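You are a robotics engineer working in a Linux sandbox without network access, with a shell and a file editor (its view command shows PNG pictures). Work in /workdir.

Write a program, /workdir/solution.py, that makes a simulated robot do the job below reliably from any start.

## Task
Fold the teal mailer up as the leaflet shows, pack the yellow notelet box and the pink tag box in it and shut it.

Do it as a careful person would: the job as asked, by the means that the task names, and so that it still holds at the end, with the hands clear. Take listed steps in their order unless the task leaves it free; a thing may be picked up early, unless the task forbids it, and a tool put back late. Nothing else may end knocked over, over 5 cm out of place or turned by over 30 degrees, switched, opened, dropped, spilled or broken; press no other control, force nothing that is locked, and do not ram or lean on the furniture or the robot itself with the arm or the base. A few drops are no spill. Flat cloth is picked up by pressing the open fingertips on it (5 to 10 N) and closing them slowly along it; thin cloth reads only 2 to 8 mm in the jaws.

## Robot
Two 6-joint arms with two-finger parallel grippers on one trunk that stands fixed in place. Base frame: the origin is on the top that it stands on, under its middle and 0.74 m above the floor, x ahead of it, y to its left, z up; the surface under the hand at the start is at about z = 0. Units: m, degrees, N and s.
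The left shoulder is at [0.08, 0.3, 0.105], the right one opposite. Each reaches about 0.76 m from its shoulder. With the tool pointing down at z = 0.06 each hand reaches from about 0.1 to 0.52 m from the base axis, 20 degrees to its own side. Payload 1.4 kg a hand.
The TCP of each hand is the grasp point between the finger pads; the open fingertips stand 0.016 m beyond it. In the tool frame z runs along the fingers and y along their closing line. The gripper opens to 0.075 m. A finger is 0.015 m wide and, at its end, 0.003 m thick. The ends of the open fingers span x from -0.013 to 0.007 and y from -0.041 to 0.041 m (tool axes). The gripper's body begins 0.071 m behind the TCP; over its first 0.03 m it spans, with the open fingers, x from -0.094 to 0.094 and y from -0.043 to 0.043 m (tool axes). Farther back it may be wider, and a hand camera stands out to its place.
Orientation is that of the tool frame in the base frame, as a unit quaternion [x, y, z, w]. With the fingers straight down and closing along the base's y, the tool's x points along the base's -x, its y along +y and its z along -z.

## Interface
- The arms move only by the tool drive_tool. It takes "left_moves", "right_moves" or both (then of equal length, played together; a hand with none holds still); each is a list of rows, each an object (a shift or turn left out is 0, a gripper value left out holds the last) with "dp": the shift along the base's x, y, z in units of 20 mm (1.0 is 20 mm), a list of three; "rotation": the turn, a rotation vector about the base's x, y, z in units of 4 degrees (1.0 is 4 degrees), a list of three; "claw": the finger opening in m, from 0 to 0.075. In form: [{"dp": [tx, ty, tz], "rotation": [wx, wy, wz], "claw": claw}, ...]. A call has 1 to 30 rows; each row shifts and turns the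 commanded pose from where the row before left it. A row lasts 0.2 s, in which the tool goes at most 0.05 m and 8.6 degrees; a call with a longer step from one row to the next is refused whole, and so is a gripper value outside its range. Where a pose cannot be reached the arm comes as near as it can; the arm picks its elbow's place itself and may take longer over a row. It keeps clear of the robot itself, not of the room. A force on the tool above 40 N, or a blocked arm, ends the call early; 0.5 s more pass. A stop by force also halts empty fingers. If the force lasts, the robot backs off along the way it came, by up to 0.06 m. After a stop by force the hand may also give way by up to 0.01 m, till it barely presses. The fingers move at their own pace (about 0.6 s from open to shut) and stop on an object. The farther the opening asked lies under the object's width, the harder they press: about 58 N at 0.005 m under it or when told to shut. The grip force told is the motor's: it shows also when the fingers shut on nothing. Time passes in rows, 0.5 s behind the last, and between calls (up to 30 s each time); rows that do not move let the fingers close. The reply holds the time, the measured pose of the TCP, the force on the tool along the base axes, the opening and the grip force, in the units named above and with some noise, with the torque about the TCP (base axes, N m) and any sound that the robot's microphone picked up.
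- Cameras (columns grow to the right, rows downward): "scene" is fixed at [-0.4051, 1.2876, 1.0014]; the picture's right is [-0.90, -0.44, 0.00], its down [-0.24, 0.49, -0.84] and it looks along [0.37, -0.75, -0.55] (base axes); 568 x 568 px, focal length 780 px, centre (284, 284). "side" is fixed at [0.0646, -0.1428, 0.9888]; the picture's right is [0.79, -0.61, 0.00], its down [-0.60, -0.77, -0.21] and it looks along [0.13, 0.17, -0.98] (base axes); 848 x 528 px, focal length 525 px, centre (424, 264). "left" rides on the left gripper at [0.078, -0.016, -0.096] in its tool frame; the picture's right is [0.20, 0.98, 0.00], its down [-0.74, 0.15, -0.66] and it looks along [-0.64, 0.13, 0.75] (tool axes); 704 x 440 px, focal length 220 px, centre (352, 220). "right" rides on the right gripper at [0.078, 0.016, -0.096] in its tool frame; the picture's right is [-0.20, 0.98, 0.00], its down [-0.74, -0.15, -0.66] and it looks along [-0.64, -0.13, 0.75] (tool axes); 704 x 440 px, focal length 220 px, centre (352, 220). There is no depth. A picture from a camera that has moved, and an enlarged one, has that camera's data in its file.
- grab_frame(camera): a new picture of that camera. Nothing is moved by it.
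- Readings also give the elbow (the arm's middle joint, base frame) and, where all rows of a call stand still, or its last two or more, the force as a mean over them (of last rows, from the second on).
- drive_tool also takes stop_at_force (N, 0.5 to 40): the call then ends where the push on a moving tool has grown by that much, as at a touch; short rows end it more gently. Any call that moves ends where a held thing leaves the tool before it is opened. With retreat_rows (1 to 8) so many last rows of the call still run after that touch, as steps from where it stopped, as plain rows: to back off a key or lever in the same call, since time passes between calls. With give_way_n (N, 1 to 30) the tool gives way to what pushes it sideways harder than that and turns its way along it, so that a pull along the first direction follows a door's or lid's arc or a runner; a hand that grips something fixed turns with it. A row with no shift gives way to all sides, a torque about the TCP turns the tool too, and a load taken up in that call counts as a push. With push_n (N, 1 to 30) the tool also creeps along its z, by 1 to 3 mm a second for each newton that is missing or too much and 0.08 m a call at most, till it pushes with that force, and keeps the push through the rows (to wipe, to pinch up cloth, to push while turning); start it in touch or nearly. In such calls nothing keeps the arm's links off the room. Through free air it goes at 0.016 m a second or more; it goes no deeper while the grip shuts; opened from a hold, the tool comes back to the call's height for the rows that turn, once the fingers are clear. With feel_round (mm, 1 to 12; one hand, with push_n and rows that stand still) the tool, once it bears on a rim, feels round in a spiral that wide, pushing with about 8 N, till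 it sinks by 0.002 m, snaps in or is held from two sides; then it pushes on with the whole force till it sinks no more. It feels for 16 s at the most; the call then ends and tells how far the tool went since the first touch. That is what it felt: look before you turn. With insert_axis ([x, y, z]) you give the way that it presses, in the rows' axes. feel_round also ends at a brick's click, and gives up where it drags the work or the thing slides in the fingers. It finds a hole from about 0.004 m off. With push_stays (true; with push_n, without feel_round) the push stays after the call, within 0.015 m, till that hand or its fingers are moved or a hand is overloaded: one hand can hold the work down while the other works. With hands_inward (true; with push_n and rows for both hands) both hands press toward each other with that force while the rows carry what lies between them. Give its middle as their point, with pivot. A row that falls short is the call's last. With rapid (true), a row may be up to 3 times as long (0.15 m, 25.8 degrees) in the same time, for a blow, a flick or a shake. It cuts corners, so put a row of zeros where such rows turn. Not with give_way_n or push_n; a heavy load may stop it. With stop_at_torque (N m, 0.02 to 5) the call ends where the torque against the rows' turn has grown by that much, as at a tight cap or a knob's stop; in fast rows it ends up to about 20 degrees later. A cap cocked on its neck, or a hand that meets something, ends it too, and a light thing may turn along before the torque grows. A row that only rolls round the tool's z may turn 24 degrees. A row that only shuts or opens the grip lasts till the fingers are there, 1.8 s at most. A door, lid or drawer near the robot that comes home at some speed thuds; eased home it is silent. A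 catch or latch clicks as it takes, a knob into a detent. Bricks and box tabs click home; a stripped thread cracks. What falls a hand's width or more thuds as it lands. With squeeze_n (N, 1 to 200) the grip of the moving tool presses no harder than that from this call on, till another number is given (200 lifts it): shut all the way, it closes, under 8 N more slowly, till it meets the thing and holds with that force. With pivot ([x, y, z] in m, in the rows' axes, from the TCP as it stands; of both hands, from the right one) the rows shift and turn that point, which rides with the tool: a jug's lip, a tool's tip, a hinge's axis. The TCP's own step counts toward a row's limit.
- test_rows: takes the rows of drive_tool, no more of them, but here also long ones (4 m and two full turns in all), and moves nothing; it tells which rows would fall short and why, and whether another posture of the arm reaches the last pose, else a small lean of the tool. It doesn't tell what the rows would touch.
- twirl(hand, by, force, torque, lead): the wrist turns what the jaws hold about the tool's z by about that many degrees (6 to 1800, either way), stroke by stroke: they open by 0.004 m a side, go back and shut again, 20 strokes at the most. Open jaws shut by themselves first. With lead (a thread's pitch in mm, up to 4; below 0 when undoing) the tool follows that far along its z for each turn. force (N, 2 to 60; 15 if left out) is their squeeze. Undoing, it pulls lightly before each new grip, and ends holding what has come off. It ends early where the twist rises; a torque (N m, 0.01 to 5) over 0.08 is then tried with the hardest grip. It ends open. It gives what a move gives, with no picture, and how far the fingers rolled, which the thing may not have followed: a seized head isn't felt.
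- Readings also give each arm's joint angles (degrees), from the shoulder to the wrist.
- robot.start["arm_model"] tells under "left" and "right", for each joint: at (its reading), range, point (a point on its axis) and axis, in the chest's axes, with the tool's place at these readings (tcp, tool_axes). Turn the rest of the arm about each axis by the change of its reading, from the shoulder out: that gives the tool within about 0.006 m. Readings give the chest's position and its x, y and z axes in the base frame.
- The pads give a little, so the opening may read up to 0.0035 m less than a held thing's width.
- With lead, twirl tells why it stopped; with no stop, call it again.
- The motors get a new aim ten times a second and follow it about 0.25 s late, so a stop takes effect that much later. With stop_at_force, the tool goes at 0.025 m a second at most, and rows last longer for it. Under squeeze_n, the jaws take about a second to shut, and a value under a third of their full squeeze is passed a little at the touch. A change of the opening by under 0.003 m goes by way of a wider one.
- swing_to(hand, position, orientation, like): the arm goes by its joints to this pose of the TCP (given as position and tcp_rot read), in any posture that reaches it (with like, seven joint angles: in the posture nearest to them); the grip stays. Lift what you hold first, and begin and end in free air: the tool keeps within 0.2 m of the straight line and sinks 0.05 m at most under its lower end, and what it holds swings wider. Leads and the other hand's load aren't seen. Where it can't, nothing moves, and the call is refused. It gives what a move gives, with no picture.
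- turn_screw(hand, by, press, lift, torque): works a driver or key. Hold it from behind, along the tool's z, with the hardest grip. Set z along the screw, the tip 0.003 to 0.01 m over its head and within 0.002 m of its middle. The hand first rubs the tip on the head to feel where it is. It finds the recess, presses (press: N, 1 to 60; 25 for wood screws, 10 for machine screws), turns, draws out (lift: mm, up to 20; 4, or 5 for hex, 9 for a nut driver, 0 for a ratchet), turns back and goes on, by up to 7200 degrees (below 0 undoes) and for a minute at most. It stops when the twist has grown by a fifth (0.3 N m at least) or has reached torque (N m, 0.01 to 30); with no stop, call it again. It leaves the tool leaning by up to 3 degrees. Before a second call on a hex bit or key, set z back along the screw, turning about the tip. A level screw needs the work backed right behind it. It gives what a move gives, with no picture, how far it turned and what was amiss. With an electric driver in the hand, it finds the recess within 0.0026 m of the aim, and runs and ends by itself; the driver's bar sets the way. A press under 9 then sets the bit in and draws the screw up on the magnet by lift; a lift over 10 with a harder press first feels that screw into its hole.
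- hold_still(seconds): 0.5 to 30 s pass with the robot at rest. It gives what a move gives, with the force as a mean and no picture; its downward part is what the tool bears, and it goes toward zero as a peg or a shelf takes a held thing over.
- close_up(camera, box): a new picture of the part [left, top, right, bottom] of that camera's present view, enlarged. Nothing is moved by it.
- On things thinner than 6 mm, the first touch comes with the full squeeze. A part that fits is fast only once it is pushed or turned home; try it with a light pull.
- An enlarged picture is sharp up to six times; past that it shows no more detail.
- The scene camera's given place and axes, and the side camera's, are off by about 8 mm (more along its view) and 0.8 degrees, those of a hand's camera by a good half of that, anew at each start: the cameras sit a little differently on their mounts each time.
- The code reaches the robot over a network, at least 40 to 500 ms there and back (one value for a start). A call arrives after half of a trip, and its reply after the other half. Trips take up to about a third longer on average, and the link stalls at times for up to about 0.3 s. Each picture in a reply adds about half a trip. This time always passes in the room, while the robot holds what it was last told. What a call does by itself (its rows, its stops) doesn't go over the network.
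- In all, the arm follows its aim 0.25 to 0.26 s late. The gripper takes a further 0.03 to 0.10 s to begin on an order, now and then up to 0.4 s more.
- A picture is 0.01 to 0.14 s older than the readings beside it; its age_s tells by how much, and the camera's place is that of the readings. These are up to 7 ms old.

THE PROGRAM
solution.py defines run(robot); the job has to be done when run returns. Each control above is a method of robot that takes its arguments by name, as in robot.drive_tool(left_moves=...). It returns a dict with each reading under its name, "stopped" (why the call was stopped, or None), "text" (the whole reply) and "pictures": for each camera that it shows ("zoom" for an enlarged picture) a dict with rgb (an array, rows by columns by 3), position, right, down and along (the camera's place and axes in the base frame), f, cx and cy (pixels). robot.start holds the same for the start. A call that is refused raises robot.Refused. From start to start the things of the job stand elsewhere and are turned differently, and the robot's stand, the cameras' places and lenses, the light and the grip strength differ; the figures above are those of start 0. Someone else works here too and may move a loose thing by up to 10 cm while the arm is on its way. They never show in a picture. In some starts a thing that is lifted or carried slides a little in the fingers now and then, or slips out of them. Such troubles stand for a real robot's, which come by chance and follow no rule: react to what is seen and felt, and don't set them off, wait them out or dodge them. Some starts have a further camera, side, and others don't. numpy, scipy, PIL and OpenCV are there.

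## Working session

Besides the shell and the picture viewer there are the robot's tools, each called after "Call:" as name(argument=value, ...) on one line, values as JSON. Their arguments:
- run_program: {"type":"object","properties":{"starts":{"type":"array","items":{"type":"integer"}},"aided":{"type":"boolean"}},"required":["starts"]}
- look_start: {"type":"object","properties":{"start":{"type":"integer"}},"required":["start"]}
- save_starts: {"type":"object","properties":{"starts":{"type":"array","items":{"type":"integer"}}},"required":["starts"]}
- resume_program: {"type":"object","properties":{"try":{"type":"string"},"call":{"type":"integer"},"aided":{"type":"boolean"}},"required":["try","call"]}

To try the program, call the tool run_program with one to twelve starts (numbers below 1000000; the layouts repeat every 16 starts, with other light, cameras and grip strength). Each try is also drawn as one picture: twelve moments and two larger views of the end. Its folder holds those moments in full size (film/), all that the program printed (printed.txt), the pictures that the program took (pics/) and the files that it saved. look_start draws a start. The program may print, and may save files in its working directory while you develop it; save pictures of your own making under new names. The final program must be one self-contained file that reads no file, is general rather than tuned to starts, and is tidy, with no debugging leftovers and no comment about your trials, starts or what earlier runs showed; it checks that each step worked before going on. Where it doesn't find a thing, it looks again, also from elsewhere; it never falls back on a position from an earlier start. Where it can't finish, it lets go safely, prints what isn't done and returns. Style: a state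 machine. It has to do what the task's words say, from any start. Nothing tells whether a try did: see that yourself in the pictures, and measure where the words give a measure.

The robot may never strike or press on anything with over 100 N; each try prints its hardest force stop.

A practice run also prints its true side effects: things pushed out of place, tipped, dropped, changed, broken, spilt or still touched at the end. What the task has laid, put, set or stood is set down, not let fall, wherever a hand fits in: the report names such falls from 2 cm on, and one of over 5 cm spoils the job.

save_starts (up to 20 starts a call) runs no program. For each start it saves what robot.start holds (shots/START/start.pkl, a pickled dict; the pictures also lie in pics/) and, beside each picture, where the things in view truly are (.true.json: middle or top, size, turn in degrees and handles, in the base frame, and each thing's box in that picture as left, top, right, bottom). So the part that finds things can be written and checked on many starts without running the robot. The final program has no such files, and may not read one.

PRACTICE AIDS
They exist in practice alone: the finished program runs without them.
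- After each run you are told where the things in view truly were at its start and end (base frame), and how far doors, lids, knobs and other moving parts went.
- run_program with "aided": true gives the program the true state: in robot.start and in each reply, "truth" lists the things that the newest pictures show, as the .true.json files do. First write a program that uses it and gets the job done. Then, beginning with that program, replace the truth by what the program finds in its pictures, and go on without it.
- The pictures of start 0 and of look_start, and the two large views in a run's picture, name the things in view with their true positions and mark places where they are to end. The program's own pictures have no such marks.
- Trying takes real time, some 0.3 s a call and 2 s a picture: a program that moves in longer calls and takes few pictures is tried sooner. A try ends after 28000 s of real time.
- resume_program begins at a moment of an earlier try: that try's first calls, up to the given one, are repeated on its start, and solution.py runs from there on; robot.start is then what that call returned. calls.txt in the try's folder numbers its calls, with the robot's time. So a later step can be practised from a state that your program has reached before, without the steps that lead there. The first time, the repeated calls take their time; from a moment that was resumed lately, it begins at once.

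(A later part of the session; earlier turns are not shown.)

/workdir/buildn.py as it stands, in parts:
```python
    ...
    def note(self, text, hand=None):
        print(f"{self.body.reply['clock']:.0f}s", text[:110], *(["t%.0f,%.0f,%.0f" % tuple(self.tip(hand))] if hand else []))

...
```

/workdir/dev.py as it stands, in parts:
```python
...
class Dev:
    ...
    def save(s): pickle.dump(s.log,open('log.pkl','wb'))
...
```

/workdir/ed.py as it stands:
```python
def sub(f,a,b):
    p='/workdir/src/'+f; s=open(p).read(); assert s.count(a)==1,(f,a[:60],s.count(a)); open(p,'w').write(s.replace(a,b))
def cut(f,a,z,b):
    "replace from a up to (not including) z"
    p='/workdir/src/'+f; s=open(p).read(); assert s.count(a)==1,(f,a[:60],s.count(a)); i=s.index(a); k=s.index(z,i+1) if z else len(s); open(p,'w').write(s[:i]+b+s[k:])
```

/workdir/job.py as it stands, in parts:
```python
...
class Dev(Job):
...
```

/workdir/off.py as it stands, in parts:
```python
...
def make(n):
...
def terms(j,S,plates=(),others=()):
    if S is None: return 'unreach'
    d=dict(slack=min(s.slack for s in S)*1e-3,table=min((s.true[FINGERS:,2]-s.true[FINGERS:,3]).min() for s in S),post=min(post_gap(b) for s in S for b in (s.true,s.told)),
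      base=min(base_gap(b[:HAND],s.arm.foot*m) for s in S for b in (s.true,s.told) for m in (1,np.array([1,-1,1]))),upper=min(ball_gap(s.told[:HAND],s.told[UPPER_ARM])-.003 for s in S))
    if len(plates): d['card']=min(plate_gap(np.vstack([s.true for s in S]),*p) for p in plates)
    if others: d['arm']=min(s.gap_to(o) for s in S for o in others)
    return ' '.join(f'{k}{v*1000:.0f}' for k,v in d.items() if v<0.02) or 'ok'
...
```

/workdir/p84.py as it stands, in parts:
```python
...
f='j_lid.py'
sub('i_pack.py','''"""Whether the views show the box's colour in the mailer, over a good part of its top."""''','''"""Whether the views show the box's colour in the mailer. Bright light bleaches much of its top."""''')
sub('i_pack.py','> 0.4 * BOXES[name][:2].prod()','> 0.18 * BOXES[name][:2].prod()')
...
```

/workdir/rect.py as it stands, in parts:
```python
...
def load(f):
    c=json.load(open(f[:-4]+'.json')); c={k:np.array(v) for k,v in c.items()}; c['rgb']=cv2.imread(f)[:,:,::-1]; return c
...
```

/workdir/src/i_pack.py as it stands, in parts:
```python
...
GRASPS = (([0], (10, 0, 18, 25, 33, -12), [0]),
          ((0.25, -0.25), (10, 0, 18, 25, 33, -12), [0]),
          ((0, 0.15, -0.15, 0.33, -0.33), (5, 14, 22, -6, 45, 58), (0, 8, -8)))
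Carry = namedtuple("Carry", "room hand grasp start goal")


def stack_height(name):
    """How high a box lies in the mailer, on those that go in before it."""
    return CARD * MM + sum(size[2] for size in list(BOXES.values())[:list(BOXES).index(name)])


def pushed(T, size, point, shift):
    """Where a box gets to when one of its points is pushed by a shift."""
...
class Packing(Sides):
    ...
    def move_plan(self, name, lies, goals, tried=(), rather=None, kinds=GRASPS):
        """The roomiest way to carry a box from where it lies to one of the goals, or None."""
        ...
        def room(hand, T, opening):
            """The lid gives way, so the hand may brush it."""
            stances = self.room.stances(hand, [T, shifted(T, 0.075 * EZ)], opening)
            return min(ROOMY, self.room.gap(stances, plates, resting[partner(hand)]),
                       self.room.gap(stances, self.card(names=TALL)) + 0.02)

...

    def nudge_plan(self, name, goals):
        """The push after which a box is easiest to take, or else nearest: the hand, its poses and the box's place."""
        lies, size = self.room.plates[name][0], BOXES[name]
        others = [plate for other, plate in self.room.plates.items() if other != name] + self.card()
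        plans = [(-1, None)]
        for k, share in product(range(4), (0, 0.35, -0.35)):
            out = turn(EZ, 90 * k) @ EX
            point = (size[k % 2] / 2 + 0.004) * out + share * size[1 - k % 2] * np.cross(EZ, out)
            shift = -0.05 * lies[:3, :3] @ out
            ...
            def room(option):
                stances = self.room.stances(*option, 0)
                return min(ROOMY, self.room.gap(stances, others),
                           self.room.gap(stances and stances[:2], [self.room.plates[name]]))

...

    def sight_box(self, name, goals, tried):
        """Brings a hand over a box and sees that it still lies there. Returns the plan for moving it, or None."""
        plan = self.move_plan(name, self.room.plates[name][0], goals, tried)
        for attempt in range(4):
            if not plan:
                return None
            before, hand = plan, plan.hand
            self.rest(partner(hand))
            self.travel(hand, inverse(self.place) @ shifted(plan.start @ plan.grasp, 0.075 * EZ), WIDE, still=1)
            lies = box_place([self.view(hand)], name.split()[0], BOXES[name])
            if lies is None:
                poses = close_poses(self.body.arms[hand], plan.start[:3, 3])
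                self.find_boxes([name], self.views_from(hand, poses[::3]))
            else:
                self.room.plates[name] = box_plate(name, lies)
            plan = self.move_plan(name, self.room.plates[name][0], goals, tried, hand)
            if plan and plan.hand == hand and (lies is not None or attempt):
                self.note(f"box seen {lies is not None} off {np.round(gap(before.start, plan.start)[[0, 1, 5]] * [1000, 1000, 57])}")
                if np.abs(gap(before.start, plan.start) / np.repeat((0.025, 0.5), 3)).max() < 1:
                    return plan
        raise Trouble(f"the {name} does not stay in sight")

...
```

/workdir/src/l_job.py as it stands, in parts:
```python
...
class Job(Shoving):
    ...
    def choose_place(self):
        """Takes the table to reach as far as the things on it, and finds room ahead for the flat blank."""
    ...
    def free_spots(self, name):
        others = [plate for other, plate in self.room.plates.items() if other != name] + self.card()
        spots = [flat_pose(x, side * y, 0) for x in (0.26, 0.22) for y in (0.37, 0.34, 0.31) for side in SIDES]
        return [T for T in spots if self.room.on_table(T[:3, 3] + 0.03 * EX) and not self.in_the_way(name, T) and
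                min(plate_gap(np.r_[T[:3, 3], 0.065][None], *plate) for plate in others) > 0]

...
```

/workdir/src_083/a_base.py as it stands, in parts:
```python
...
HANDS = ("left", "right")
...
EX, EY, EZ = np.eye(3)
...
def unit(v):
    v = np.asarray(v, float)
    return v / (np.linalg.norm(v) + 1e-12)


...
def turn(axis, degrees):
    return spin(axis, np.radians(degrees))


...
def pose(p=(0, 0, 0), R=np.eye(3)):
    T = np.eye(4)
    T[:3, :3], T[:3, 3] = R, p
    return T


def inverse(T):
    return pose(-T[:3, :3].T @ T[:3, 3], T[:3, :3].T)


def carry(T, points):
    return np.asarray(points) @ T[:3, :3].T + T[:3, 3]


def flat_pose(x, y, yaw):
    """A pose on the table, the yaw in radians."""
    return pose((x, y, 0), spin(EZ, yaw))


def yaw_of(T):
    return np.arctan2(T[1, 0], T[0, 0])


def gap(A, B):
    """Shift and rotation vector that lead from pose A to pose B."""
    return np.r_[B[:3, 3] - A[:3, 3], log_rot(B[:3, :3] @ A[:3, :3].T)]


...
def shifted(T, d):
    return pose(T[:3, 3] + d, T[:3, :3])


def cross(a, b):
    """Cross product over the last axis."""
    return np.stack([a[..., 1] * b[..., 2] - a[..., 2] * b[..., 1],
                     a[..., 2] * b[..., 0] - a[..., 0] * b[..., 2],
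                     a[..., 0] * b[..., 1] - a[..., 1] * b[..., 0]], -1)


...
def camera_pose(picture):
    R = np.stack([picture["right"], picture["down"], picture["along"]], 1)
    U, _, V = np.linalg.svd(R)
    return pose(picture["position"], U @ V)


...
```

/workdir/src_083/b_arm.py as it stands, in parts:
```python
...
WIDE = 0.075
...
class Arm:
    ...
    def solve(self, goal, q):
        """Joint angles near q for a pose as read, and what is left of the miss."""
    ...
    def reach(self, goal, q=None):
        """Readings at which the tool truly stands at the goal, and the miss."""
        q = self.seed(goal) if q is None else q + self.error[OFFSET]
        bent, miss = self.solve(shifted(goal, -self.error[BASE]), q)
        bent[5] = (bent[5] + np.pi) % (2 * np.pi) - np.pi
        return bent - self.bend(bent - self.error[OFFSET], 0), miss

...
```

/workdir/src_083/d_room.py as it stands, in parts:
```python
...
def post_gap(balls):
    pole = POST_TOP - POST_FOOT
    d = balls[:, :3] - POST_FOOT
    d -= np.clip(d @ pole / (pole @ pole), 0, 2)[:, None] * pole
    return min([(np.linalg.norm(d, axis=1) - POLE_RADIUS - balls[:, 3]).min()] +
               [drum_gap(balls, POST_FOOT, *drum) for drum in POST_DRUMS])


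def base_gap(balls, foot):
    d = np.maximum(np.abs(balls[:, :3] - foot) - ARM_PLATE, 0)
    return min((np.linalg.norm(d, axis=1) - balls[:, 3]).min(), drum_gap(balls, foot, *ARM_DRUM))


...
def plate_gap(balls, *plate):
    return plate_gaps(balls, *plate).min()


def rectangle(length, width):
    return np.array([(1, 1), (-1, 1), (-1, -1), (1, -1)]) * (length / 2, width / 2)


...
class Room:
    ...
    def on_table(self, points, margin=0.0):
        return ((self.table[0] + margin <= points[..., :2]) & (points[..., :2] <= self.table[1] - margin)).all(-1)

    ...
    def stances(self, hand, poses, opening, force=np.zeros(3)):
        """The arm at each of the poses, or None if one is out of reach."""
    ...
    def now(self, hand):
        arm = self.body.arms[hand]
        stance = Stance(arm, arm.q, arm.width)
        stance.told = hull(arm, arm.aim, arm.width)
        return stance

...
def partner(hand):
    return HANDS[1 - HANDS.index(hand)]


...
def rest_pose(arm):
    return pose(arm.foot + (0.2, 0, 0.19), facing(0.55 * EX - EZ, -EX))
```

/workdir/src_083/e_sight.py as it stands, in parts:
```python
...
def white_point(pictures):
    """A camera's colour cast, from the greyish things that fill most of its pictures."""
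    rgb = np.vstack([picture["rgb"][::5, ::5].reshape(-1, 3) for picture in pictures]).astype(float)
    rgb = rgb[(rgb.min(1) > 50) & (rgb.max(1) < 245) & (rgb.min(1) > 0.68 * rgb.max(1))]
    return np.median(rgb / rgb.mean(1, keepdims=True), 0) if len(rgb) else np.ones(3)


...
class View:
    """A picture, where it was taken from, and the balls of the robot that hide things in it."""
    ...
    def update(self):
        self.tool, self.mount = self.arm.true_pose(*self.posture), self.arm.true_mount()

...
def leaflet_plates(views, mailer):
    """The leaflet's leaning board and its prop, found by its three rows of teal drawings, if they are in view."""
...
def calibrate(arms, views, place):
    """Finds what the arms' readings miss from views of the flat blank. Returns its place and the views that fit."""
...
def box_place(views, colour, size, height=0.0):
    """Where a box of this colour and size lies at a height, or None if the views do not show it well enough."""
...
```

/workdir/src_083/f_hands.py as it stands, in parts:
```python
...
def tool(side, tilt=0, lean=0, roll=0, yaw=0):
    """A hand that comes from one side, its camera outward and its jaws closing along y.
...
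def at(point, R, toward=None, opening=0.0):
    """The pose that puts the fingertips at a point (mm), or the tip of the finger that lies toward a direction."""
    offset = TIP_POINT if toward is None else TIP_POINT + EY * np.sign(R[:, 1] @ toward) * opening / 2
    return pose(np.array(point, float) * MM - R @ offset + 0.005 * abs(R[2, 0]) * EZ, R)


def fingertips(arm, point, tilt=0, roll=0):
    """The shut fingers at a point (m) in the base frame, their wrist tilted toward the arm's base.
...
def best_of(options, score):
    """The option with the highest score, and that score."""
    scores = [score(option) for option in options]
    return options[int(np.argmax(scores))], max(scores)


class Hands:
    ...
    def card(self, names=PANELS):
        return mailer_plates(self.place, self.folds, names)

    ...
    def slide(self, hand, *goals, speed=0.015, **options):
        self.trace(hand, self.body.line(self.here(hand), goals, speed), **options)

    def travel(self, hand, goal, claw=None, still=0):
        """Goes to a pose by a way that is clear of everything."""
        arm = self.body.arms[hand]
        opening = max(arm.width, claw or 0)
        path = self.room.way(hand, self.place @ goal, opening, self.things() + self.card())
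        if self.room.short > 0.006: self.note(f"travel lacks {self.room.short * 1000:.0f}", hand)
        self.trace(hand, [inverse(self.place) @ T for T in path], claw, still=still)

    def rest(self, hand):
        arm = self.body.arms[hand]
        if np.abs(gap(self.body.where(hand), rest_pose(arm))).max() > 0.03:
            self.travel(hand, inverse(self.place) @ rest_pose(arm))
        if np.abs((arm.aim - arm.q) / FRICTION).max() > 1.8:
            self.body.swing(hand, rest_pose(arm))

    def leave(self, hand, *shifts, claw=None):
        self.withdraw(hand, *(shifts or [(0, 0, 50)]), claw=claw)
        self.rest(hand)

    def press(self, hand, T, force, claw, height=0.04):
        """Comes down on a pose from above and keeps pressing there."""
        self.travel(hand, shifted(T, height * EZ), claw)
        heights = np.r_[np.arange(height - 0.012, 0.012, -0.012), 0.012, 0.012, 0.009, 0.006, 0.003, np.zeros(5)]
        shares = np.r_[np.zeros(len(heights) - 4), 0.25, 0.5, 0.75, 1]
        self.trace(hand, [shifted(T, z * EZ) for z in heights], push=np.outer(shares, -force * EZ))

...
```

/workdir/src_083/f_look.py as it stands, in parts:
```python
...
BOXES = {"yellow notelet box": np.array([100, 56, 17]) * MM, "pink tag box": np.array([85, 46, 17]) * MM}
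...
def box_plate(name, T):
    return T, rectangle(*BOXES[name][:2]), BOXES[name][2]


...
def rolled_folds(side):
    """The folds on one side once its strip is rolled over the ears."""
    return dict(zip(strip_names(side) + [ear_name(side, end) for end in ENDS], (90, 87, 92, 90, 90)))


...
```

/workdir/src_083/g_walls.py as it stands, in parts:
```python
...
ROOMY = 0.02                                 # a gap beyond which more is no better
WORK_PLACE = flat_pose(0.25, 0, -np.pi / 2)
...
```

```bash
cd /workdir && cat d12.py | head -30; cat off.py | head -40; sed -n 1,60p job.py; python - <<'EOF'
from PIL import Image
W=Image.new('RGB',(1400,700))
for k,f in enumerate(['00_0s','05_371s']):
    im=Image.open(f'/workdir/runs/083_start106/film/{f}.png'); print(im.size); im.thumbnail((700,700)); W.paste(im,(700*k,0))
W.save('/workdir/t3.png')
EOF
python -c "
import json,glob
for f in glob.glob('/workdir/shots/10/pics/*scene.true.json')+glob.glob('/workdir/shots/10/*scene.true.json'): print(str(json.load(open(f)))[:1500])"
```

```text
from vd import *
import time
for f in sys.argv[1:]:
    L,V=load_look(f); t0=time.time()
    j=Eyes.__new__(Eyes); j.folds=L['folds']; j.measured=L['measured']; j.place=L['place']
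    calls=[V,[],[]]
    j.mailer_views=lambda p: calls.pop(0)
    j.note=lambda *a,**k: print('  ',a[0])
    try: j.look()
    except Trouble as e: print('  ',e)
    e=inverse(L['true'])@j.place
    print(f,np.round(np.r_[e[:2,3]*1000,np.degrees(yaw_of(e))]),{short(n):(round(j.folds[n]),round(v)) for n,v in L['tf'].items() if abs(j.folds[n]-v)>4},round(time.time()-t0,1))
"offline planning checks with a fake robot"
from job import *
class Fake:
    def __init__(s,n): s.start=pickle.load(open(f'shots/{n}/start.pkl','rb')); s.start['truth']=[t for c in ('scene','side','left','right') if os.path.exists(f'shots/{n}/pics/000_{c}.true.json') for t in json.load(open(f'shots/{n}/pics/000_{c}.true.json'))['things']]
def make(n):
    j=Dev(Fake(n)); j.sync(); j.note=lambda *a,**k:None
    for b in BOXES:
        if b in j.T: t=j.T[b]; j.room.plates[b]=box_plate(b,flat_pose(*t['centre'][:2],np.radians(t['yaw'])))
    if 'mailer leaflet' in j.T:
        t=j.T['mailer leaflet']; foot=flat_pose(*t['centre'][:2],np.radians(t['yaw']))@pose((0,-.0965,0))
        j.room.plates.update({"leaflet": (foot @ LEANING, rectangle(0.42, 0.306) + (0, 0.153), 0.001),"prop": (foot @ pose((0, 0.195, 0), turn(EX, 120)), rectangle(0.42, 0.195) + (0, 0.0975), 0.001)})
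    for a in j.body.arms.values(): a.q=a.aim=a.reach(rest_pose(a))[0]; a.width=0
    return j
def terms(j,S,plates=(),others=()):
    if S is None: return 'unreach'
    d=dict(slack=min(s.slack for s in S)*1e-3,table=min((s.true[FINGERS:,2]-s.true[FINGERS:,3]).min() for s in S),post=min(post_gap(b) for s in S for b in (s.true,s.told)),
      base=min(base_gap(b[:HAND],s.arm.foot*m) for s in S for b in (s.true,s.told) for m in (1,np.array([1,-1,1]))),upper=min(ball_gap(s.told[:HAND],s.told[UPPER_ARM])-.003 for s in S))
    if len(plates): d['card']=min(plate_gap(np.vstack([s.true for s in S]),*p) for p in plates)
    if others: d['arm']=min(s.gap_to(o) for s in S for o in others)
    return ' '.join(f'{k}{v*1000:.0f}' for k,v in d.items() if v<0.02) or 'ok'
def climb(f,x0,lo,hi,n=250,w=0.0,seed=0):
    "maximise f (m) with a small pull toward x0"
    rng=np.random.default_rng(seed); x0,lo,hi=(np.array(a,float) for a in (x0,lo,hi)); sc=lambda x:f(x)-w*np.abs((x-x0)/(hi-lo+1e-9)).mean()
    x=x0.copy(); b=sc(x)
    for k in range(n):
        y=np.clip(x+rng.normal(size=len(x))*(hi-lo)*0.25*(1-k/n+.1)*(rng.random(len(x))<0.45),lo,hi).round(); s=sc(y)
        if s>b: x,b=y,s
    return x,round(f(x)*1000)
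Wn=lambda *n:[k for k in PANELS if any(w in k for w in n)]
from lab import *
class Dev(Job):
    TRUTH=True; G=np.eye(4); nrec=0
    def __init__(s,robot,state=None):
        s.T={}; s.last={}
        if state is None: super().__init__(robot)
        else:
            S=pickle.load(open(state if state.startswith('/') else f'/workdir/runs/{state}','rb')); b,S=restore(robot,S)
            s.robot=robot; s.body=b; s.room=Room(b); s.room.plates=S['plates']; s.__dict__.update(S['own'])
        take=s.body.take
        def spy(r):
            odd={k:v for k,v in r.items() if not k.startswith(('left','right','chest')) and k not in ('clock','text','stopped','pictures','truth','stops so far')}
            if odd: print('   ',f"{r['clock']:.0f}s",str(odd)[:150])
            return take(r)
        s.body.take=spy
        s.grab(robot.start)
    def grab(s,reply):
        if 'truth' not in reply: return
        T=truth(reply); s.T.update(T); s.seen=set(T)
        if 'mailer' in T:
            m=T['mailer']; y0=np.radians(m['yaw']); s.tilt=m['tilt']; y=y0
            P=[(PANELS[k].pivot[:2],T[k]['pivot'][:2]) for k in ('front wall','back wall','left outer wall','right outer wall') if k in T]+[((0,0),m['centre'][:2])]
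            if len(P)>2 and m['tilt']<2:
                a,c=np.array(P).transpose(1,0,2); a0=a-a.mean(0); c0=c-c.mean(0)
                y=np.arctan2((a0[:,0]*c0[:,1]-a0[:,1]*c0[:,0]).sum(),(a0*c0).sum()); y=y0+np.clip((y-y0+np.pi)%(2*np.pi)-np.pi,-.009,.009)
            s.Bt=flat_pose(*m['centre'][:2],y)
    def true_folds(s): return {k:v['now'] for k,v in s.T.items() if 'now' in v}
    def calibrate(s,views,place):
        n=super().calibrate(views,place)
        if s.T: s.grab(s.body.reply); s.G=s.place@inverse(s.Bt)
        return n
    def snap(s,half=0.16,p=(0,0,0.04),cam=None):
        cam=cam or ('side' if 'side' in s.samples else 'scene'); c=s.samples[cam][0]; X=carry(inverse(camera_pose(c)),carry(s.place,p)); u,v=project(c,X); h=c['f']*half/X[2]; H,W=c['rgb'].shape[:2]
        r=s.robot.close_up(camera=cam,box=[max(0,int(u-h*1.2)),max(0,int(v-h)),min(W,int(u+h*1.2)),min(H,int(v+h))]); s.grab(r)
    def mailer_views(s,*a,**k):
        V=super().mailer_views(*a,**k); s.nrec+=1; W=[]
        if s.T: s.snap(.2); s.fresh=set(s.seen)
        for v in V: w=dict(v.__dict__); w.pop('layers'); w['hand']=v.arm.hand; w.pop('arm'); W.append(w)
        cams=[w['hand'] for w in W]
        pickle.dump(dict(views=W,cams=cams,whites=[white_point(s.samples[c]) for c in cams],tag=[getattr(s,'state','')],true=s.G@s.Bt if s.T else None,tf=s.true_folds(),fresh=getattr(s,'fresh',()),place=s.place,folds=dict(s.folds),measured=s.measured,plates=s.room.plates),open(f'look{s.nrec:02d}.pkl','wb'))
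        return V
    def view(s,camera):
        robot=s.body.robot
        class R:
            def grab_frame(_,**kw): r=robot.grab_frame(**kw); s.grab(r); return r
        s.body.robot=R()
        try: return super().view(camera)
        finally: s.body.robot=robot
    def look(s,*a,**k):
        V=super().look(*a,**k); tf=s.true_folds()
        if s.T: s.note('LOOK err '+' '.join(f'{short(n)}{s.folds[n]-v:+.0f}' for n,v in tf.items() if abs(s.folds[n]-v)>4 and n in s.fresh),fresh=False)
        else: s.note('LOOK '+' '.join(f'{short(n)}{v:.0f}' for n,v in s.folds.items() if abs(v)>4)+f' at {s.place[0,3]*1000:.0f},{s.place[1,3]*1000:.0f},{np.degrees(yaw_of(s.place)):.0f}')
        return V
    def sync(s): s.place=s.G@s.Bt; s.folds.update(s.true_folds())
    QUIET=()
    def note(s,t,h=None,fresh=True):
        if t.startswith(s.QUIET): return
        if not s.T: return print(f"{s.body.reply['clock']:.0f}s",t)
        if fresh: s.grab(s.body.reply)
        d=inverse(s.place)@s.G@s.Bt
(640, 400)
(640, 400)
{'time_s': 0.0, 'things': [{'name': 'teal mailer', 'centre': [0.437, -0.261, 0.002], 'size': [0.176, 0.113, 0.003], 'yaw': 4.0, 'tilt': 0, 'foot_top_z': [0.0, 0.003], 'box': [192, 285, 283, 363]}, {'name': 'yellow notelet box', 'centre': [0.225, -0.18, 0.009], 'size': [0.1, 0.056, 0.017], 'yaw': -131.0, 'tilt': 0, 'foot_top_z': [0.0, 0.017], 'box': [242, 235, 267, 261]}, {'name': 'teal mailer inside', 'top': [0.437, -0.257, 0.003], 'size': [0.132, 0.086], 'yaw': 4.0}, {'name': 'pink tag box', 'centre': [0.779, -0.107, 0.009], 'size': [0.085, 0.046, 0.017], 'yaw': -55.0, 'tilt': 0, 'foot_top_z': [0.0, 0.017], 'box': [377, 411, 431, 474]}, {'name': 'teal mailer front wall', 'centre': [0.442, -0.346, 0.002], 'moves': 'turns', 'axis': [-1.0, -0.06, 0.0], 'pivot': [0.44,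 -0.317, 0.002], 'now': 0.0, 'shut_open': [90.0, 0.0], 'box': [163, 302, 222, 374]}, {'name': 'teal mailer left outer wall', 'centre': [0.32, -0.268, 0.002], 'moves': 'turns', 'axis': [-0.06, 1.0, 0.0], 'pivot': [0.349, -0.266, 0.002], 'now': -0.0, 'shut_open': [90.0, 0.0], 'box': [183, 268, 246, 301]}, {'name': 'teal mailer left front ear', 'centre': [0.332, -0.352, 0.002], 'handles': [[0.313, -0.349, 0.002]], 'moves': 'turns', 'axis': [-0.06, 1.0, 0.0], 'pivot': [0.357, -0.352, 0.002], 'now': -0.0, 'shut_open': [90.0, 0.0], 'box': [162, 287, 191, 311]}, {'name': 'mailer leaflet', 'centre': [0.503, 0.178, 0.133], 'size': [0.42, 0.193, 0.265], 'yaw': 8.0, 'tilt': 0, 'foot_top_z': [0.0, 0.265], 'box': [354, 116, 568
```

View /workdir/t3.png

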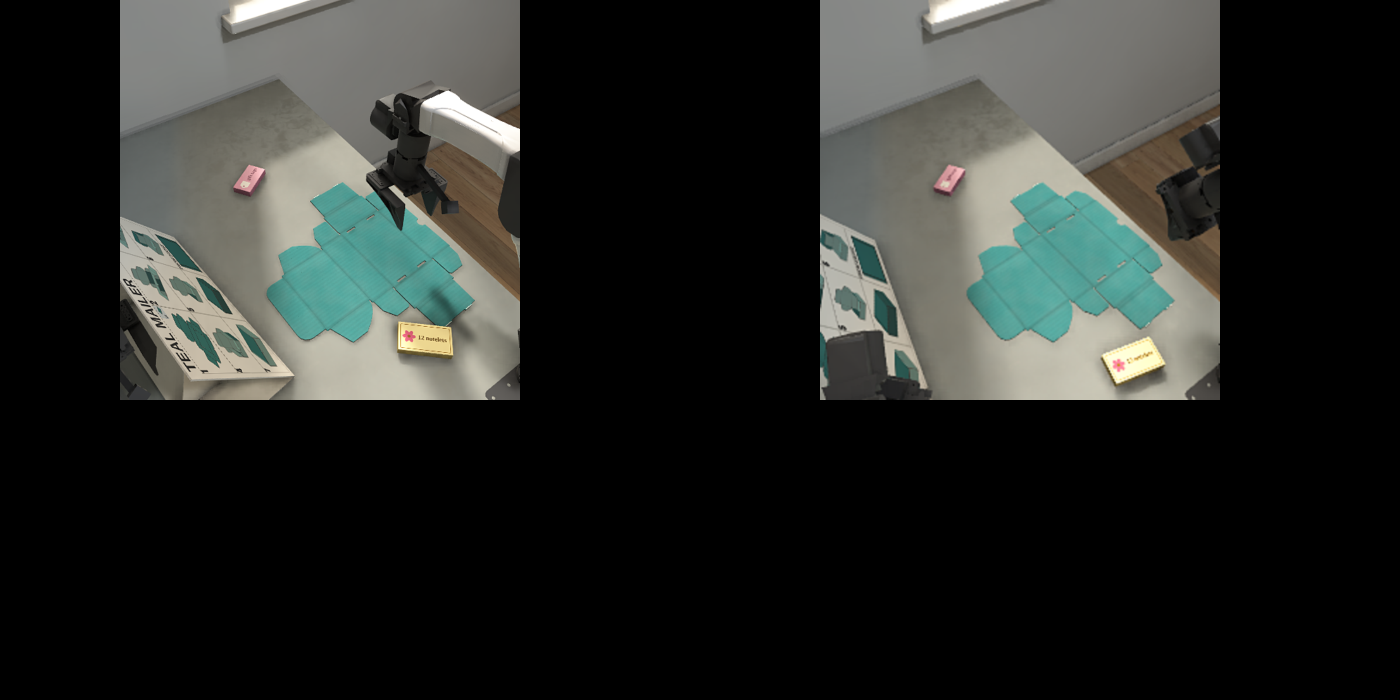

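```bash
cd /workdir && cat > d15.py <<'EOF'
from off import *
j=make(10); j.choose_place()
print(j.room.table, [a.elbow_room for a in j.body.arms.values()])
Y,P=BOXES
spots=j.free_spots(Y); print([np.round(T[:2,3],2) for T in spots])
lies=j.room.plates[Y][0]
p=j.move_plan(Y,lies,spots); print(p and (p.room,p.hand))
plates=[pl for o,pl in j.room.plates.items() if o not in BOXES]
for hand in HANDS:
  for tilt in (0,10,25,33,45,58,-12,-25):
    for fl in (0,180):
        G=at((0,0,4),tool(1,tilt)); T=lies@pose(R=turn(EZ,fl))@G
        t=terms(j,j.room.stances(hand,[T,shifted(T,0.075*EZ)],WIDE),plates)
        if t!='unreach': print('Y',hand,tilt,fl,t)
lies=j.room.plates[P][0]
for hand in HANDS:
  for tilt in (33,45,58,70):
   for yaw in (-55,-30,0,15):
    for fl in (0,180):
        G=at((0,0,4),tool(1,tilt)); T=flat_pose(*lies[:2,3],np.radians(yaw))@pose(R=turn(EZ,fl))@G
        t=terms(j,j.room.stances(hand,[T,shifted(T,0.075*EZ)],WIDE),plates)
        if t!='unreach': print('P',hand,tilt,yaw,fl,t)
goal=[WORK_PLACE@pose((0,0.001,stack_height(P)))]
j.place=WORK_PLACE; j.folds.update({'front wall':88,'back wall':85,**rolled_folds(1),**rolled_folds(-1)})
print(j.move_plan(P,lies,goal))
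pl=j.nudge_plan(P,goal); print(pl and (pl[0],np.round(pl[2][:2,3],3),np.degrees(yaw_of(pl[2]))))
EOF
time python d15.py
```

```text
(array([ 0. , -0.4]), array([0.8, 0.4])) [0.44, np.float64(0.9528)]
[array([0.3, 0.4]), array([0.3, 0.3]), array([0.3, 0.3]), array([0.2, 0.4]), array([0.2, 0.3]), array([0.2, 0.3])]
(np.float64(0.014687607877839133), 'left')
Y left 25 180 slack6
Y left 33 180 slack17
Y left 45 180 table15
Y left 58 180 table-15
Y left -12 0 slack6
Y left -25 0 slack9
Y right 0 0 slack19
Y right 0 180 slack-46
Y right 10 0 upper11
Y right 10 180 slack-49
Y right 25 0 base12 upper-2
Y right 25 180 slack-52
Y right 33 0 slack18 base-2 upper-10
Y right 33 180 slack-54
Y right 45 0 slack9 table15 base-11 upper-23
Y right 45 180 slack-56 table15
Y right 58 0 slack-1 table-16 base-11 upper-17
Y right 58 180 slack-58 table-16
Y right -12 0 slack10
Y right -12 180 slack-41 base13 upper20
Y right -25 0 slack0
Y right -25 180 slack-36 base-4 upper9
P right 70 0 180 slack6 table-43
P right 70 15 180 table-43
None
('right', array([ 0.8, -0.1]), np.float64(-55.0))
real	0m6.606s
user	0m6.668s
sys	0m0.063s
```

```bash
cd /workdir && cat > d16.py <<'EOF'
from off import *
np.set_printoptions(precision=3,suppress=True)
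j=make(10); j.choose_place()
Y,P=BOXES
lies=j.room.plates[Y][0]
spots=j.free_spots(Y)
p=j.move_plan(Y,lies,spots); print(p.room,p.goal[:2,3],np.degrees(yaw_of(p.goal)),np.degrees(np.arccos(-p.grasp[2,2])),p.grasp[:3,3])
base=dict(j.room.plates)
rng=np.random.default_rng(0)
for k in range(6):
    d=pose(np.r_[rng.normal(size=2)*0.012,0])
    for n in ('leaflet','prop'): j.room.plates[n]=(d@base[n][0],)+base[n][1:]
    L=lies@flat_pose(*rng.normal(size=2)*0.004,rng.normal()*0.05)
    s=j.free_spots(Y); p=j.move_plan(Y,L,s); print(len(s),d[:2,3],p and (round(p.room,4),p.hand,p.goal[:2,3]))
j.room.plates=base; del j.room.plates[Y]
goal=[WORK_PLACE@pose((0,0.001,stack_height(P)))]
j.place=WORK_PLACE; j.folds.update({'front wall':88,'back wall':85,**rolled_folds(1),**rolled_folds(-1)})
for k in range(7):
    p=j.move_plan(P,j.room.plates[P][0],goal)
    if p and p.room>0.004: print('plan',p.hand,p.room,np.degrees(np.arccos(-p.grasp[2,2]))); break
    pl=j.nudge_plan(P,goal)
    if not pl: print('none'); break
    print(pl[0],pl[2][:2,3],np.degrees(yaw_of(pl[2])),'tool',pl[1][1][:3,2],pl[1][1][:3,0]); j.room.plates[P]=box_plate(P,pl[2])
EOF
time python d16.py; grep -n "def leaflet_plates" -A28 src/e_sight.py; cat runs/069_start26/printed.txt | head -12 | cut -c1-200; sed -n 150,223p src/d_room.py
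```

```text
0.014687607877839133 [0.26 0.31] 180.0 12.00000000026956 [-0.002  0.     0.021]
6 [ 0.002 -0.002] (np.float64(0.0109), 'left', array([0.26, 0.31]))
5 [0.004 0.016] (np.float64(0.0139), 'left', array([0.22, 0.31]))
5 [-0.007  0.   ] (np.float64(0.0109), 'left', array([0.22, 0.31]))
6 [-0.009 -0.007] (np.float64(0.0143), 'left', array([0.26, 0.31]))
5 [-0.002  0.016] (np.float64(0.0161), 'left', array([0.22, 0.31]))
6 [ 0.001 -0.009] (np.float64(0.0137), 'left', array([0.26, 0.31]))
right [ 0.808 -0.148] -55.0 tool [ 0.813  0.299 -0.5  ] [ 0.345 -0.939 -0.   ]
none
243:def leaflet_plates(views, mailer):
244-    """The leaflet's leaning board and its prop, found by its three rows of teal drawings, if they are in view."""
245-    yaws, columns = np.radians(np.arange(0, 360, 3)), np.arange(-202.5, 203, 15)
246-    scores, half = np.zeros((len(yaws), len(MAP_X), len(MAP_Y)), np.float32), 55
247-    for view in views:
248-        view.layers["drawn"] = view.layers["teal"] * view.beside(mailer)
249-    # the way up the board, and the width of the drawings there
250-    for up, width in ((8, 0), (35, 90), (70, 90), (98, 0), (125, 60), (160, 30), (186, 0), (215, 90), (240, 30), (270, 0)):
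251-        maps = [table_map([view], "drawn", up * MM * LEANING[2, 1], 0.2) for view in views]
252-        seen = np.pad(np.max(maps, 0).clip(0), half)
253-        signs = np.where(np.abs((columns + 67.5) % 135 - 67.5) < width / 2, 1, -1)
254-        for score, yaw in zip(scores, yaws):
255-            points = carry(flat_pose(0, 0, yaw) @ LEANING, np.outer(columns, EX) + up * EY) * MM
256-            for sign, (i, j) in zip(signs, np.round(points[:, :2] / CELL).astype(int) + half):
257-                score += sign * seen[i:i + len(MAP_X), j:j + len(MAP_Y)]
258-    k, i, j = np.unravel_index(np.argmax(scores), scores.shape)
259-    if scores[k, i, j] < 18:
260-        return {}
261-    foot = flat_pose(MAP_X[i], MAP_Y[j], yaws[k])
262-    return {"leaflet": (foot @ LEANING, rectangle(0.42, 0.306) + (0, 0.153), 0.001),
263-            "prop": (foot @ pose((0, 0.195, 0), turn(EX, 120)), rectangle(0.42, 0.195) + (0, 0.0975), 0.001)}
264-
265-
266-def sighting(view, place):
267-    """The tool's pose in the flat blank's frame as a view shows it, with a weight for its misses, or None."""
268-    blank = mailer_plates(place, {})
269-    fit = Fit([view], "teal", lambda _: blank, [], ROUGH, (36, 30, 20, 12, 8, 5, 4, 3))
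270-    if fit.hits < 40 or fit.share() < 0.7:
271-        return None
        """Each stance's least gap to the robot, to the plates and to the other arm's stances."""
        balls = np.vstack([s.true for s in stances])
        return np.min([[min([s.own_gap()] + [s.gap_to(o) for o in others]) for s in stances]] +
                      [plate_gaps(balls, *plate).reshape(len(stances), -1).min(1) for plate in plates], 0)

    def gap(self, stances, plates=(), others=()):
        return UNREACHABLE if stances is None else self.gaps(stances, plates, others).min()

    def way(self, hand, goal, opening, plates):
        """Poses that lead to the goal, as clear of everything as can be."""
        arm, start = self.body.arms[hand], self.body.where(hand)
        other = [self.now(partner(hand))]
        first, (last, miss) = arm.q, arm.reach(goal)
        if miss > 1e-3:
            raise Trouble(f"the {hand} hand cannot reach")

        ends = [Stance(arm, q, opening) for q in (first, last)]
        ends = list(zip(self.gaps(ends, plates, other), ends))

        @cache
        def lack(a, b):
            """How much the way between two postures lacks of the gap wanted. Near the ends their own gaps will do."""
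            count = int(np.abs(np.subtract(a, b)).max() / 0.07) + 3
            stances = [Stance(arm, q, opening) for q in np.linspace(a, b, count)]
            hands = np.array([s.true[:HAND, :3] for s in stances])
            wanted = [gap - 0.002 + 0.2 * np.linalg.norm(hands - end.true[:HAND, :3], axis=2).min(1)
                      for gap, end in ends]
            return np.sum(np.maximum(np.min(wanted, 0).clip(max=0.012) - self.gaps(stances, plates, other), 0) ** 2)

        def cost(route):
            knots = [tuple(q) for q in (first, *route, last)]
            return np.sqrt(sum(map(lack, knots, knots[1:])))

        def beside(T, shift):
            q, miss = arm.reach(shifted(T, np.array(shift) * (1, np.sign(arm.foot[1]), 1) * MM))
            return [np.clip(q, arm.limits[:, 0] + 0.05, arm.limits[:, 1] - 0.05)] if miss < 1e-3 else []

        ups, downs = ([[]] + [beside(T, shift) for shift in DETOURS] for T in (start, goal))
        routes = sorted((up + down for up, down in product(ups, downs)), key=len)
        routes += [up + [arm.reach(rest_pose(arm))[0]] + down for up, down in zip(ups, downs)]
        route = next((route for route in routes if cost(route) < 0.001), None)
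        if route is None:
            route = min(routes, key=cost)
            if cost(route) > 0.005:
                route = bent(between([first, *route, last], 2)[:-1], cost)
        self.short = cost(route)  # dev
        return [T for a, b in zip([first, *route], [*route, last]) for T in arm.sweep(a, b)]


def bent(route, cost):
    """A route whose postures are changed by trial until it is clear."""
    chance = np.random.default_rng(0)
    for _ in range(250):
        if cost(route) < 0.004:
            break
        tried = route.copy()
        tried[chance.integers(len(route))] += chance.normal(0, 0.12, 6) * (chance.random(6) < 0.5)
        route = min(route, tried, key=cost)
    return route


def partner(hand):
    return HANDS[1 - HANDS.index(hand)]


def facing(along, x_axis):
    """The tool's orientation from the way its fingers point and the side its camera is on."""
    z = unit(along)
    x = unit(x_axis - z * np.dot(x_axis, z))
    return np.stack([x, np.cross(z, x), z], 1)


def rest_pose(arm):
    return pose(arm.foot + (0.2, 0, 0.19), facing(0.55 * EX - EZ, -EX))
real	0m15.604s
user	0m15.630s
sys	0m0.055s
```

```bash
cd /workdir && cat > p86.py <<'EOF'
from ed import *
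f='i_pack.py'
sub(f,'''Carry = namedtuple("Carry", "room hand grasp start goal")
''','''Carry = namedtuple("Carry", "room hand grasp start goal")
Nudge = namedtuple("Nudge", "hand poses end force")
FAR = 0.6                                    # from this far off an arm's base a box may be pulled in by its top
''')
cut(f,'    def nudge_plan(','    def sight_box(','''    def pushes_on(self, name):
        """Ways to push a box at a side or, far off, to pull it by its top: the fingertips' way, its end and the force."""
        lies, size = self.room.plates[name][0], BOXES[name]
        for k, share in product(range(4), (0, 0.35, -0.35)):
            out = turn(EZ, 90 * k) @ EX
            point = (size[k % 2] / 2 + 0.004) * out + share * size[1 - k % 2] * np.cross(EZ, out)
            shift = -0.05 * lies[:3, :3] @ out
            tips = carry(lies, point) + np.outer((-0.45, 0, 0.5, 1), shift) + 0.006 * EZ
            yield np.vstack([tips[0] + 0.03 * EZ, tips]), pushed(lies, size, point, shift), 0
        way = min((arm.foot - lies[:3, 3] for arm in self.body.arms.values()), key=np.linalg.norm)
        if np.linalg.norm(way) > FAR:
            tips = lies[:3, 3] + np.outer((0, 0, 0.03, 0.06, 0.09), unit(way)) + size[2] * EZ
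            yield tips + np.outer((0.03, 0, 0, 0, 0), EZ), shifted(lies, 0.09 * unit(way)), 4

    def nudge_plan(self, name, goals):
        """The push after which a box is easiest to take, or else nearest."""
        others = [plate for other, plate in self.room.plates.items() if other != name] + self.card()
        plans = [(-1, None)]
        for tips, end, force in self.pushes_on(name):
            corners = np.c_[carry(end, np.c_[rectangle(*BOXES[name][:2]), [0] * 4]), [0] * 4]
            if not self.room.on_table(end[:3, 3]) or min(
                    [plate_gap(corners, *plate) for plate in others] + [post_gap(corners)] +
                    [base_gap(corners, arm.foot) for arm in self.body.arms.values()]) < 0.004:
                continue

            def room(option):
                stances = self.room.stances(*option, 0)
                return min(ROOMY, self.room.gap(stances, others),
                           self.room.gap(stances and stances[:1 if force else 2], [self.room.plates[name]]))

            (hand, poses), free = best_of([(hand, [fingertips(arm, tip, tilt, roll) for tip in tips])
                                           for hand, arm in self.body.arms.items() for tilt in (0, 15, -12, 35, 50, 60, 68)
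                                           for roll in (0, 90, -90)], room)
            if free > 0.004:
                after = self.move_plan(name, end, goals, kinds=GRASPS[:2])
                away = np.linalg.norm(end[:3, 3] - rest_pose(self.body.arms[hand])[:3, 3])
                plans.append(((after.room if after else 0) + 0.3 * free - 0.1 * away, Nudge(hand, poses, end, force)))
        return max(plans, key=lambda plan: plan[0])[1]

    def nudge(self, name, goals):
        """Pushes a box that lies awkwardly, if a hand can. Tells whether it did."""
        plan = self.nudge_plan(name, goals) if goals else None
        if plan:
            hand, (above, *poses) = plan.hand, [inverse(self.place) @ T for T in plan.poses]
            self.note(f"room to nudge {hand} to {np.round(plan.end[:2, 3], 3).tolist()} force {plan.force}")
            self.rest(partner(hand))
            self.travel(hand, above, 0.0, still=1)
            if plan.force:
                self.press(hand, poses[0], plan.force, 0.0, 0.03)
            self.slide(hand, *poses, speed=0.007, push=-plan.force * EZ, leeway=0.06)
            self.note("nudged", hand)
            self.room.plates[name] = box_plate(name, plan.end)
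            self.leave(hand, unit(poses[0][:3, 3] - poses[-1][:3, 3]) * (0 if plan.force else 8), 40 * EZ)
        return bool(plan)

''')
EOF
python p86.py; cat > d17.py <<'EOF'
from off import *
np.set_printoptions(precision=3,suppress=True)
Y,P=BOXES
j=make(10); j.choose_place(); del j.room.plates[Y]
arm=j.body.arms['right']; out=unit((j.room.plates[P][0][:3,3]-arm.foot)*(1,1,0))
for tilt in (35,50,60,68,75):
  for roll in (0,90,-90):
    r=max([r for r in np.arange(.55,.8,.005) if j.room.gap(j.room.stances('right',[fingertips(arm,arm.foot+r*out+z*EZ,tilt,roll) for z in (.047,.017)],0))>.004]+[0])
    print(tilt,roll,round(r,3),end='; ')
print()
goal=[WORK_PLACE@pose((0,0.001,stack_height(P)))]
j.place=WORK_PLACE; j.folds.update({'front wall':88,'back wall':85,**rolled_folds(1),**rolled_folds(-1)})
for k in range(7):
    p=j.move_plan(P,j.room.plates[P][0],goal)
    if p and p.room>0.004: print('plan',p.hand,p.room,np.degrees(np.arccos(-p.grasp[2,2]))); break
    pl=j.nudge_plan(P,goal)
    if not pl: print('none'); break
    print(pl[0],pl.force,pl[2][:2,3],np.degrees(yaw_of(pl[2])),'tool',pl[1][1][:3,2],pl[1][1][:3,0]); j.room.plates[P]=box_plate(P,pl[2])
EOF
time python d17.py; sed -n '/def follow/,/^    def take/p' src/b_arm.py | head -70; grep -n "def line" -A14 src/b_arm.py
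```

```text
35 0 0.615; 35 90 0.655; 35 -90 0.655; 50 0 0.685; 50 90 0.72; 50 -90 0.72; 60 0 0; 60 90 0.75; 60 -90 0.75; 68 0 0; 68 90 0.77; 68 -90 0.77; 75 0 0; 75 90 0; 75 -90 0; 
right 4 [ 0.692 -0.13 ] -55.0 tool [ 0.836  0.225 -0.5  ] [ 0.259 -0.966 -0.   ]
right 4 [ 0.605 -0.154] -55.0 tool [ 0.554  0.149 -0.819] [ 0.259 -0.966 -0.   ]
plan right 0.016702580238402084 45.0000000000573
    def follow(self, paths, claws, pushes, still=0, point=TIP_POINT):
        """Runs lists of true poses, one pose a row. Returns why it ended early, or None.

        Card that gives way between the jaws looks to the robot like a loss; then both hands go on.
        So they do after a row that falls short.
        """
        count = max(len(path) for path in paths.values()) + still

        def padded(rows):
            return list(rows) + [rows[-1]] * (count - len(rows))

        plans = {h: self.lead(h, padded(path), padded(np.atleast_2d(pushes.get(h, np.zeros(3)))), point)
                 for h, path in paths.items()}
        claws = {h: padded(np.atleast_1d(claw)) for h, claw in claws.items()}
        idle = {h: [(arm.command, arm.heading, arm.aim)] * count for h, arm in self.arms.items()
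                if h not in paths and arm.command is not None}
        step = 0
        for _ in range(10):
            why, step = self.play(plans, claws, step)
            lost = [h for h, arm in self.arms.items() if arm.width < arm.needs]
            if lost:
                return f"the {lost[0]} hand lost its grip"
            if why and "out of reach" in why and step + 1 < count:
                step += 1
            elif not why or "left the tool" not in why:
                break
            plans.update(idle)
        return why

    @staticmethod
    def line(here, goals, speed, swivel=6.0):
        """Poses along straight lines through the goals; speed in m and swivel in degrees a row."""
        path = []
        for goal in goals:
            g = gap(here, goal)
            n = int(max(np.linalg.norm(g[:3]) / speed, np.degrees(np.linalg.norm(g[3:])) / swivel)) + 1
            path += [blend(here, goal, (k + 1) / n) for k in range(n)]
            here = goal
        return path

    def picture(self, camera):
        return self.robot.grab_frame(camera=camera)["pictures"][camera]

252:    def line(here, goals, speed, swivel=6.0):
253-        """Poses along straight lines through the goals; speed in m and swivel in degrees a row."""
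254-        path = []
255-        for goal in goals:
256-            g = gap(here, goal)
257-            n = int(max(np.linalg.norm(g[:3]) / speed, np.degrees(np.linalg.norm(g[3:])) / swivel)) + 1
258-            path += [blend(here, goal, (k + 1) / n) for k in range(n)]
259-            here = goal
260-        return path
261-
262-    def picture(self, camera):
263-        return self.robot.grab_frame(camera=camera)["pictures"][camera]
264-
real	0m21.742s
user	0m21.608s
sys	0m0.061s
```

```bash
cd /workdir && cat > d18.py <<'EOF'
from off import *
import glob
np.set_printoptions(precision=3,suppress=True)
Y,P=BOXES
fs=[sorted(glob.glob(d+'/*.pkl')) for d in sorted(glob.glob('runs/07[5-9]_*'))]
fs=[[f for f in l if 'look' not in f and 'rec' not in f] for l in fs]; fs=[l[0] for l in fs if l][:8]
class F: start={'truth':[],'clock':0}
for f in fs:
    k=Dev(F,'/workdir/'+f)
    j=make(10); j.choose_place()
    for h in HANDS: j.body.arms[h].error=k.body.arms[h].error
    lies=j.room.plates[Y][0]; s=j.free_spots(Y)
    out=[]
    for yaws in ([0],[0,45,-45,90]):
        p=j.move_plan(Y,lies,[T@pose(R=turn(EZ,a)) for T in s for a in yaws])
        out.append(p and (round(p.room*1000),p.hand,p.goal[:2,3].tolist(),round(np.degrees(yaw_of(p.goal))),round(np.degrees(np.arccos(-p.grasp[2,2])))))
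    print(f[5:16],out,flush=True)
EOF
time python d18.py; grep -n "elbow_room" src/*.py | head -4; python -c "
import json
for c in ('scene','side'):
    try: print(json.load(open('/workdir/runs/083_start106/pics/000_%s.json'%c)))
    except Exception as e: print(e)" | cut -c1-200; ls runs/083_start106/pics | head -8; grep -n "def keep" -A8 job.py
```

```text
075_start25 [(13, 'left', [0.26, 0.31], 180, 12), (15, 'left', [0.26, 0.31], -135, 33)]
075_start28 [(12, 'left', [0.26, 0.31], 180, 12), (15, 'left', [0.26, 0.31], -135, 33)]
075_start32 [(18, 'left', [0.26, 0.31], 180, 6), (15, 'left', [0.26, 0.31], -135, 33)]
075_start37 [(9, 'left', [0.26, 0.31], 180, 12), (15, 'left', [0.26, 0.31], -135, 33)]
075_start40 [(13, 'left', [0.26, 0.31], 180, 33), (15, 'left', [0.26, 0.31], -135, 33)]
075_start71 [(13, 'left', [0.22, 0.31], 180, 12), (15, 'left', [0.26, 0.31], -135, 33)]
079_start34 [(13, 'left', [0.22, 0.31], 180, 12), (15, 'left', [0.26, 0.31], -135, 33)]
079_start38 [(14, 'left', [0.26, 0.31], 180, 12), (15, 'left', [0.22, 0.31], -135, 33)]
src/b_arm.py:26:    elbow_room = 0.44                        # how far the room is known to reach on its side
src/d_room.py:60:    aside = arm.elbow_room - balls[:, 1] * np.sign(arm.foot[1])
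src/d_room.py:131:            arm.elbow_room = max(arm.elbow_room, (np.array(points)[:, 1] * np.sign(arm.foot[1])).max())
{'position': [0.0164, 0.1794, 0.8295], 'right': [-0.5571, -0.8305, 0.0], 'down': [-0.6204, 0.4162, -0.6648], 'along': [0.552, -0.3703, -0.7471], 'f': 649.2, 'cx': 284.0, 'cy': 284.0, 'age_s': 0.082}
{'position': [0.581, -0.4458, 1.3355], 'right': [0.95, 0.3124, 0.0], 'down': [0.305, -0.9276, -0.2158], 'along': [-0.0674, 0.205, -0.9764], 'f': 725.3, 'cx': 424.0, 'cy': 264.0, 'age_s': 0.099}
000_left.json
000_left.png
000_right.json
000_right.png
000_scene.json
000_scene.png
000_side.json
000_side.png
64:    def keep(s,name='state.pkl'):
65-        s.body.fixed=None; s.wait(0.5); keep(s.body,name,plates=s.room.plates,own={k:v for k,v in s.__dict__.items() if k not in ('robot','body','room') and not callable(v)}); print('kept',name,s.body.reply['clock'])
66-    def go(s,state,until=None):
67-        "runs states, log to a file"
68-        import traceback
69-        out=sys.stdout; sys.stdout=open('log.txt','a',buffering=1); state=getattr(s,state); seq=[]
70-        try:
71-            while state and state.__name__!=until and s.body.reply["clock"]<1750:
72-                name=state.__name__
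real	0m26.087s
user	0m25.688s
sys	0m0.135s
```

```bash
cd /workdir && cat > d19.py <<'EOF'
from off import *
import glob
from PIL import Image
np.set_printoptions(precision=3,suppress=True)
Y,P=BOXES
j=make(10); true=dict(j.room.plates); V=[]; pics={'left':[],'right':[]}
calls={int(l.split()[0]):float(l.split()[1]) for l in open('runs/083_start106/calls.txt') if l.split()[0].isdigit()}
for f in sorted(glob.glob('runs/083_start106/pics/*.png')):
    n=int(f.split('/')[-1][:3]); c=f.split('_')[-1][:-4]
    if n==0 or c not in pics or calls.get(n,1e9)>278: continue
    p={k:(np.array(v) if isinstance(v,list) else v) for k,v in json.load(open(f[:-3]+'json')).items()}; p['rgb']=np.array(Image.open(f).convert('RGB')); pics[c].append(p)
    a=j.body.arms[c]; a.q=a.aim=a.solve(camera_pose(p)@inverse(a.mount),a.reach(camera_pose(p)@inverse(a.mount))[0])[0]
    V.append(View(p,white_point(pics[c][:9]),np.vstack([j.room.now(h).true for h in HANDS]),a))
    a.q=a.aim=a.reach(rest_pose(a))[0]
print(len(V),j.calibrate(V,j.place),j.place[:2,3])
L=leaflet_plates(V,j.card()); print(L['leaflet'][0][:3,3],np.degrees(yaw_of(L['leaflet'][0])),'true',true['leaflet'][0][:3,3],np.degrees(yaw_of(true['leaflet'][0])))
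j.room.plates.update(L)
for b in BOXES:
    T=box_place(V,b.split()[0],BOXES[b]); print(b,T[:2,3],np.degrees(yaw_of(T))); j.room.plates[b]=box_plate(b,T)
j.choose_place(); s=j.free_spots(Y); print([T[:2,3] for T in s]); lies=j.room.plates[Y][0]
for yaws in ([0],[0,45,-45,90]):
    p=j.move_plan(Y,lies,[T@pose(R=turn(EZ,a)) for T in s for a in yaws])
    print(p and (round(p.room*1000),p.hand,p.goal[:2,3].tolist(),round(np.degrees(yaw_of(p.goal))),round(np.degrees(np.arccos(-p.grasp[2,2])))))
EOF
time python d19.py; sed -n 100,135p runs/083_start106/calls.txt | cut -c1-80
```

```text
31 [11, 15] [ 0.427 -0.261]
[0.485 0.145 0.   ] -9.000000000000014 true [0.516 0.082 0.   ] 8.0
100 298.0 s drive_tool
101 302.1 s drive_tool
102 304.5 s drive_tool
103 307.0 s drive_tool
104 308.8 s drive_tool
105 309.2 s grab_frame
106 313.9 s drive_tool
107 314.3 s grab_frame
108 319.0 s drive_tool
109 323.2 s drive_tool
110 323.6 s grab_frame
111 327.4 s drive_tool
112 327.9 s grab_frame
113 332.3 s drive_tool
114 334.0 s drive_tool
115 334.4 s grab_frame
116 339.5 s drive_tool
117 339.9 s grab_frame
118 344.7 s drive_tool
119 348.8 s drive_tool
120 349.2 s grab_frame
121 351.9 s drive_tool
122 352.3 s grab_frame
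123 356.9 s drive_tool
124 360.6 s drive_tool
125 361.0 s grab_frame
126 365.5 s drive_tool
127 365.9 s grab_frame
128 370.6 s drive_tool
129 374.7 s drive_tool
130 375.1 s grab_frame
131 381.4 s drive_tool
132 386.6 s drive_tool
133 387.0 s grab_frame
134 391.8 s drive_tool
135 393.0 s swing_toTraceback (most recent call last):
  File "/workdir/d19.py", line 19, in <module>
    T=box_place(V,b.split()[0],BOXES[b]); print(b,T[:2,3],np.degrees(yaw_of(T))); j.room.plates[b]=box_plate(b,T)
                                                  ~^^^^^^
TypeError: 'NoneType' object is not subscriptable

real	0m26.722s
user	0m34.963s
sys	0m1.762s
```

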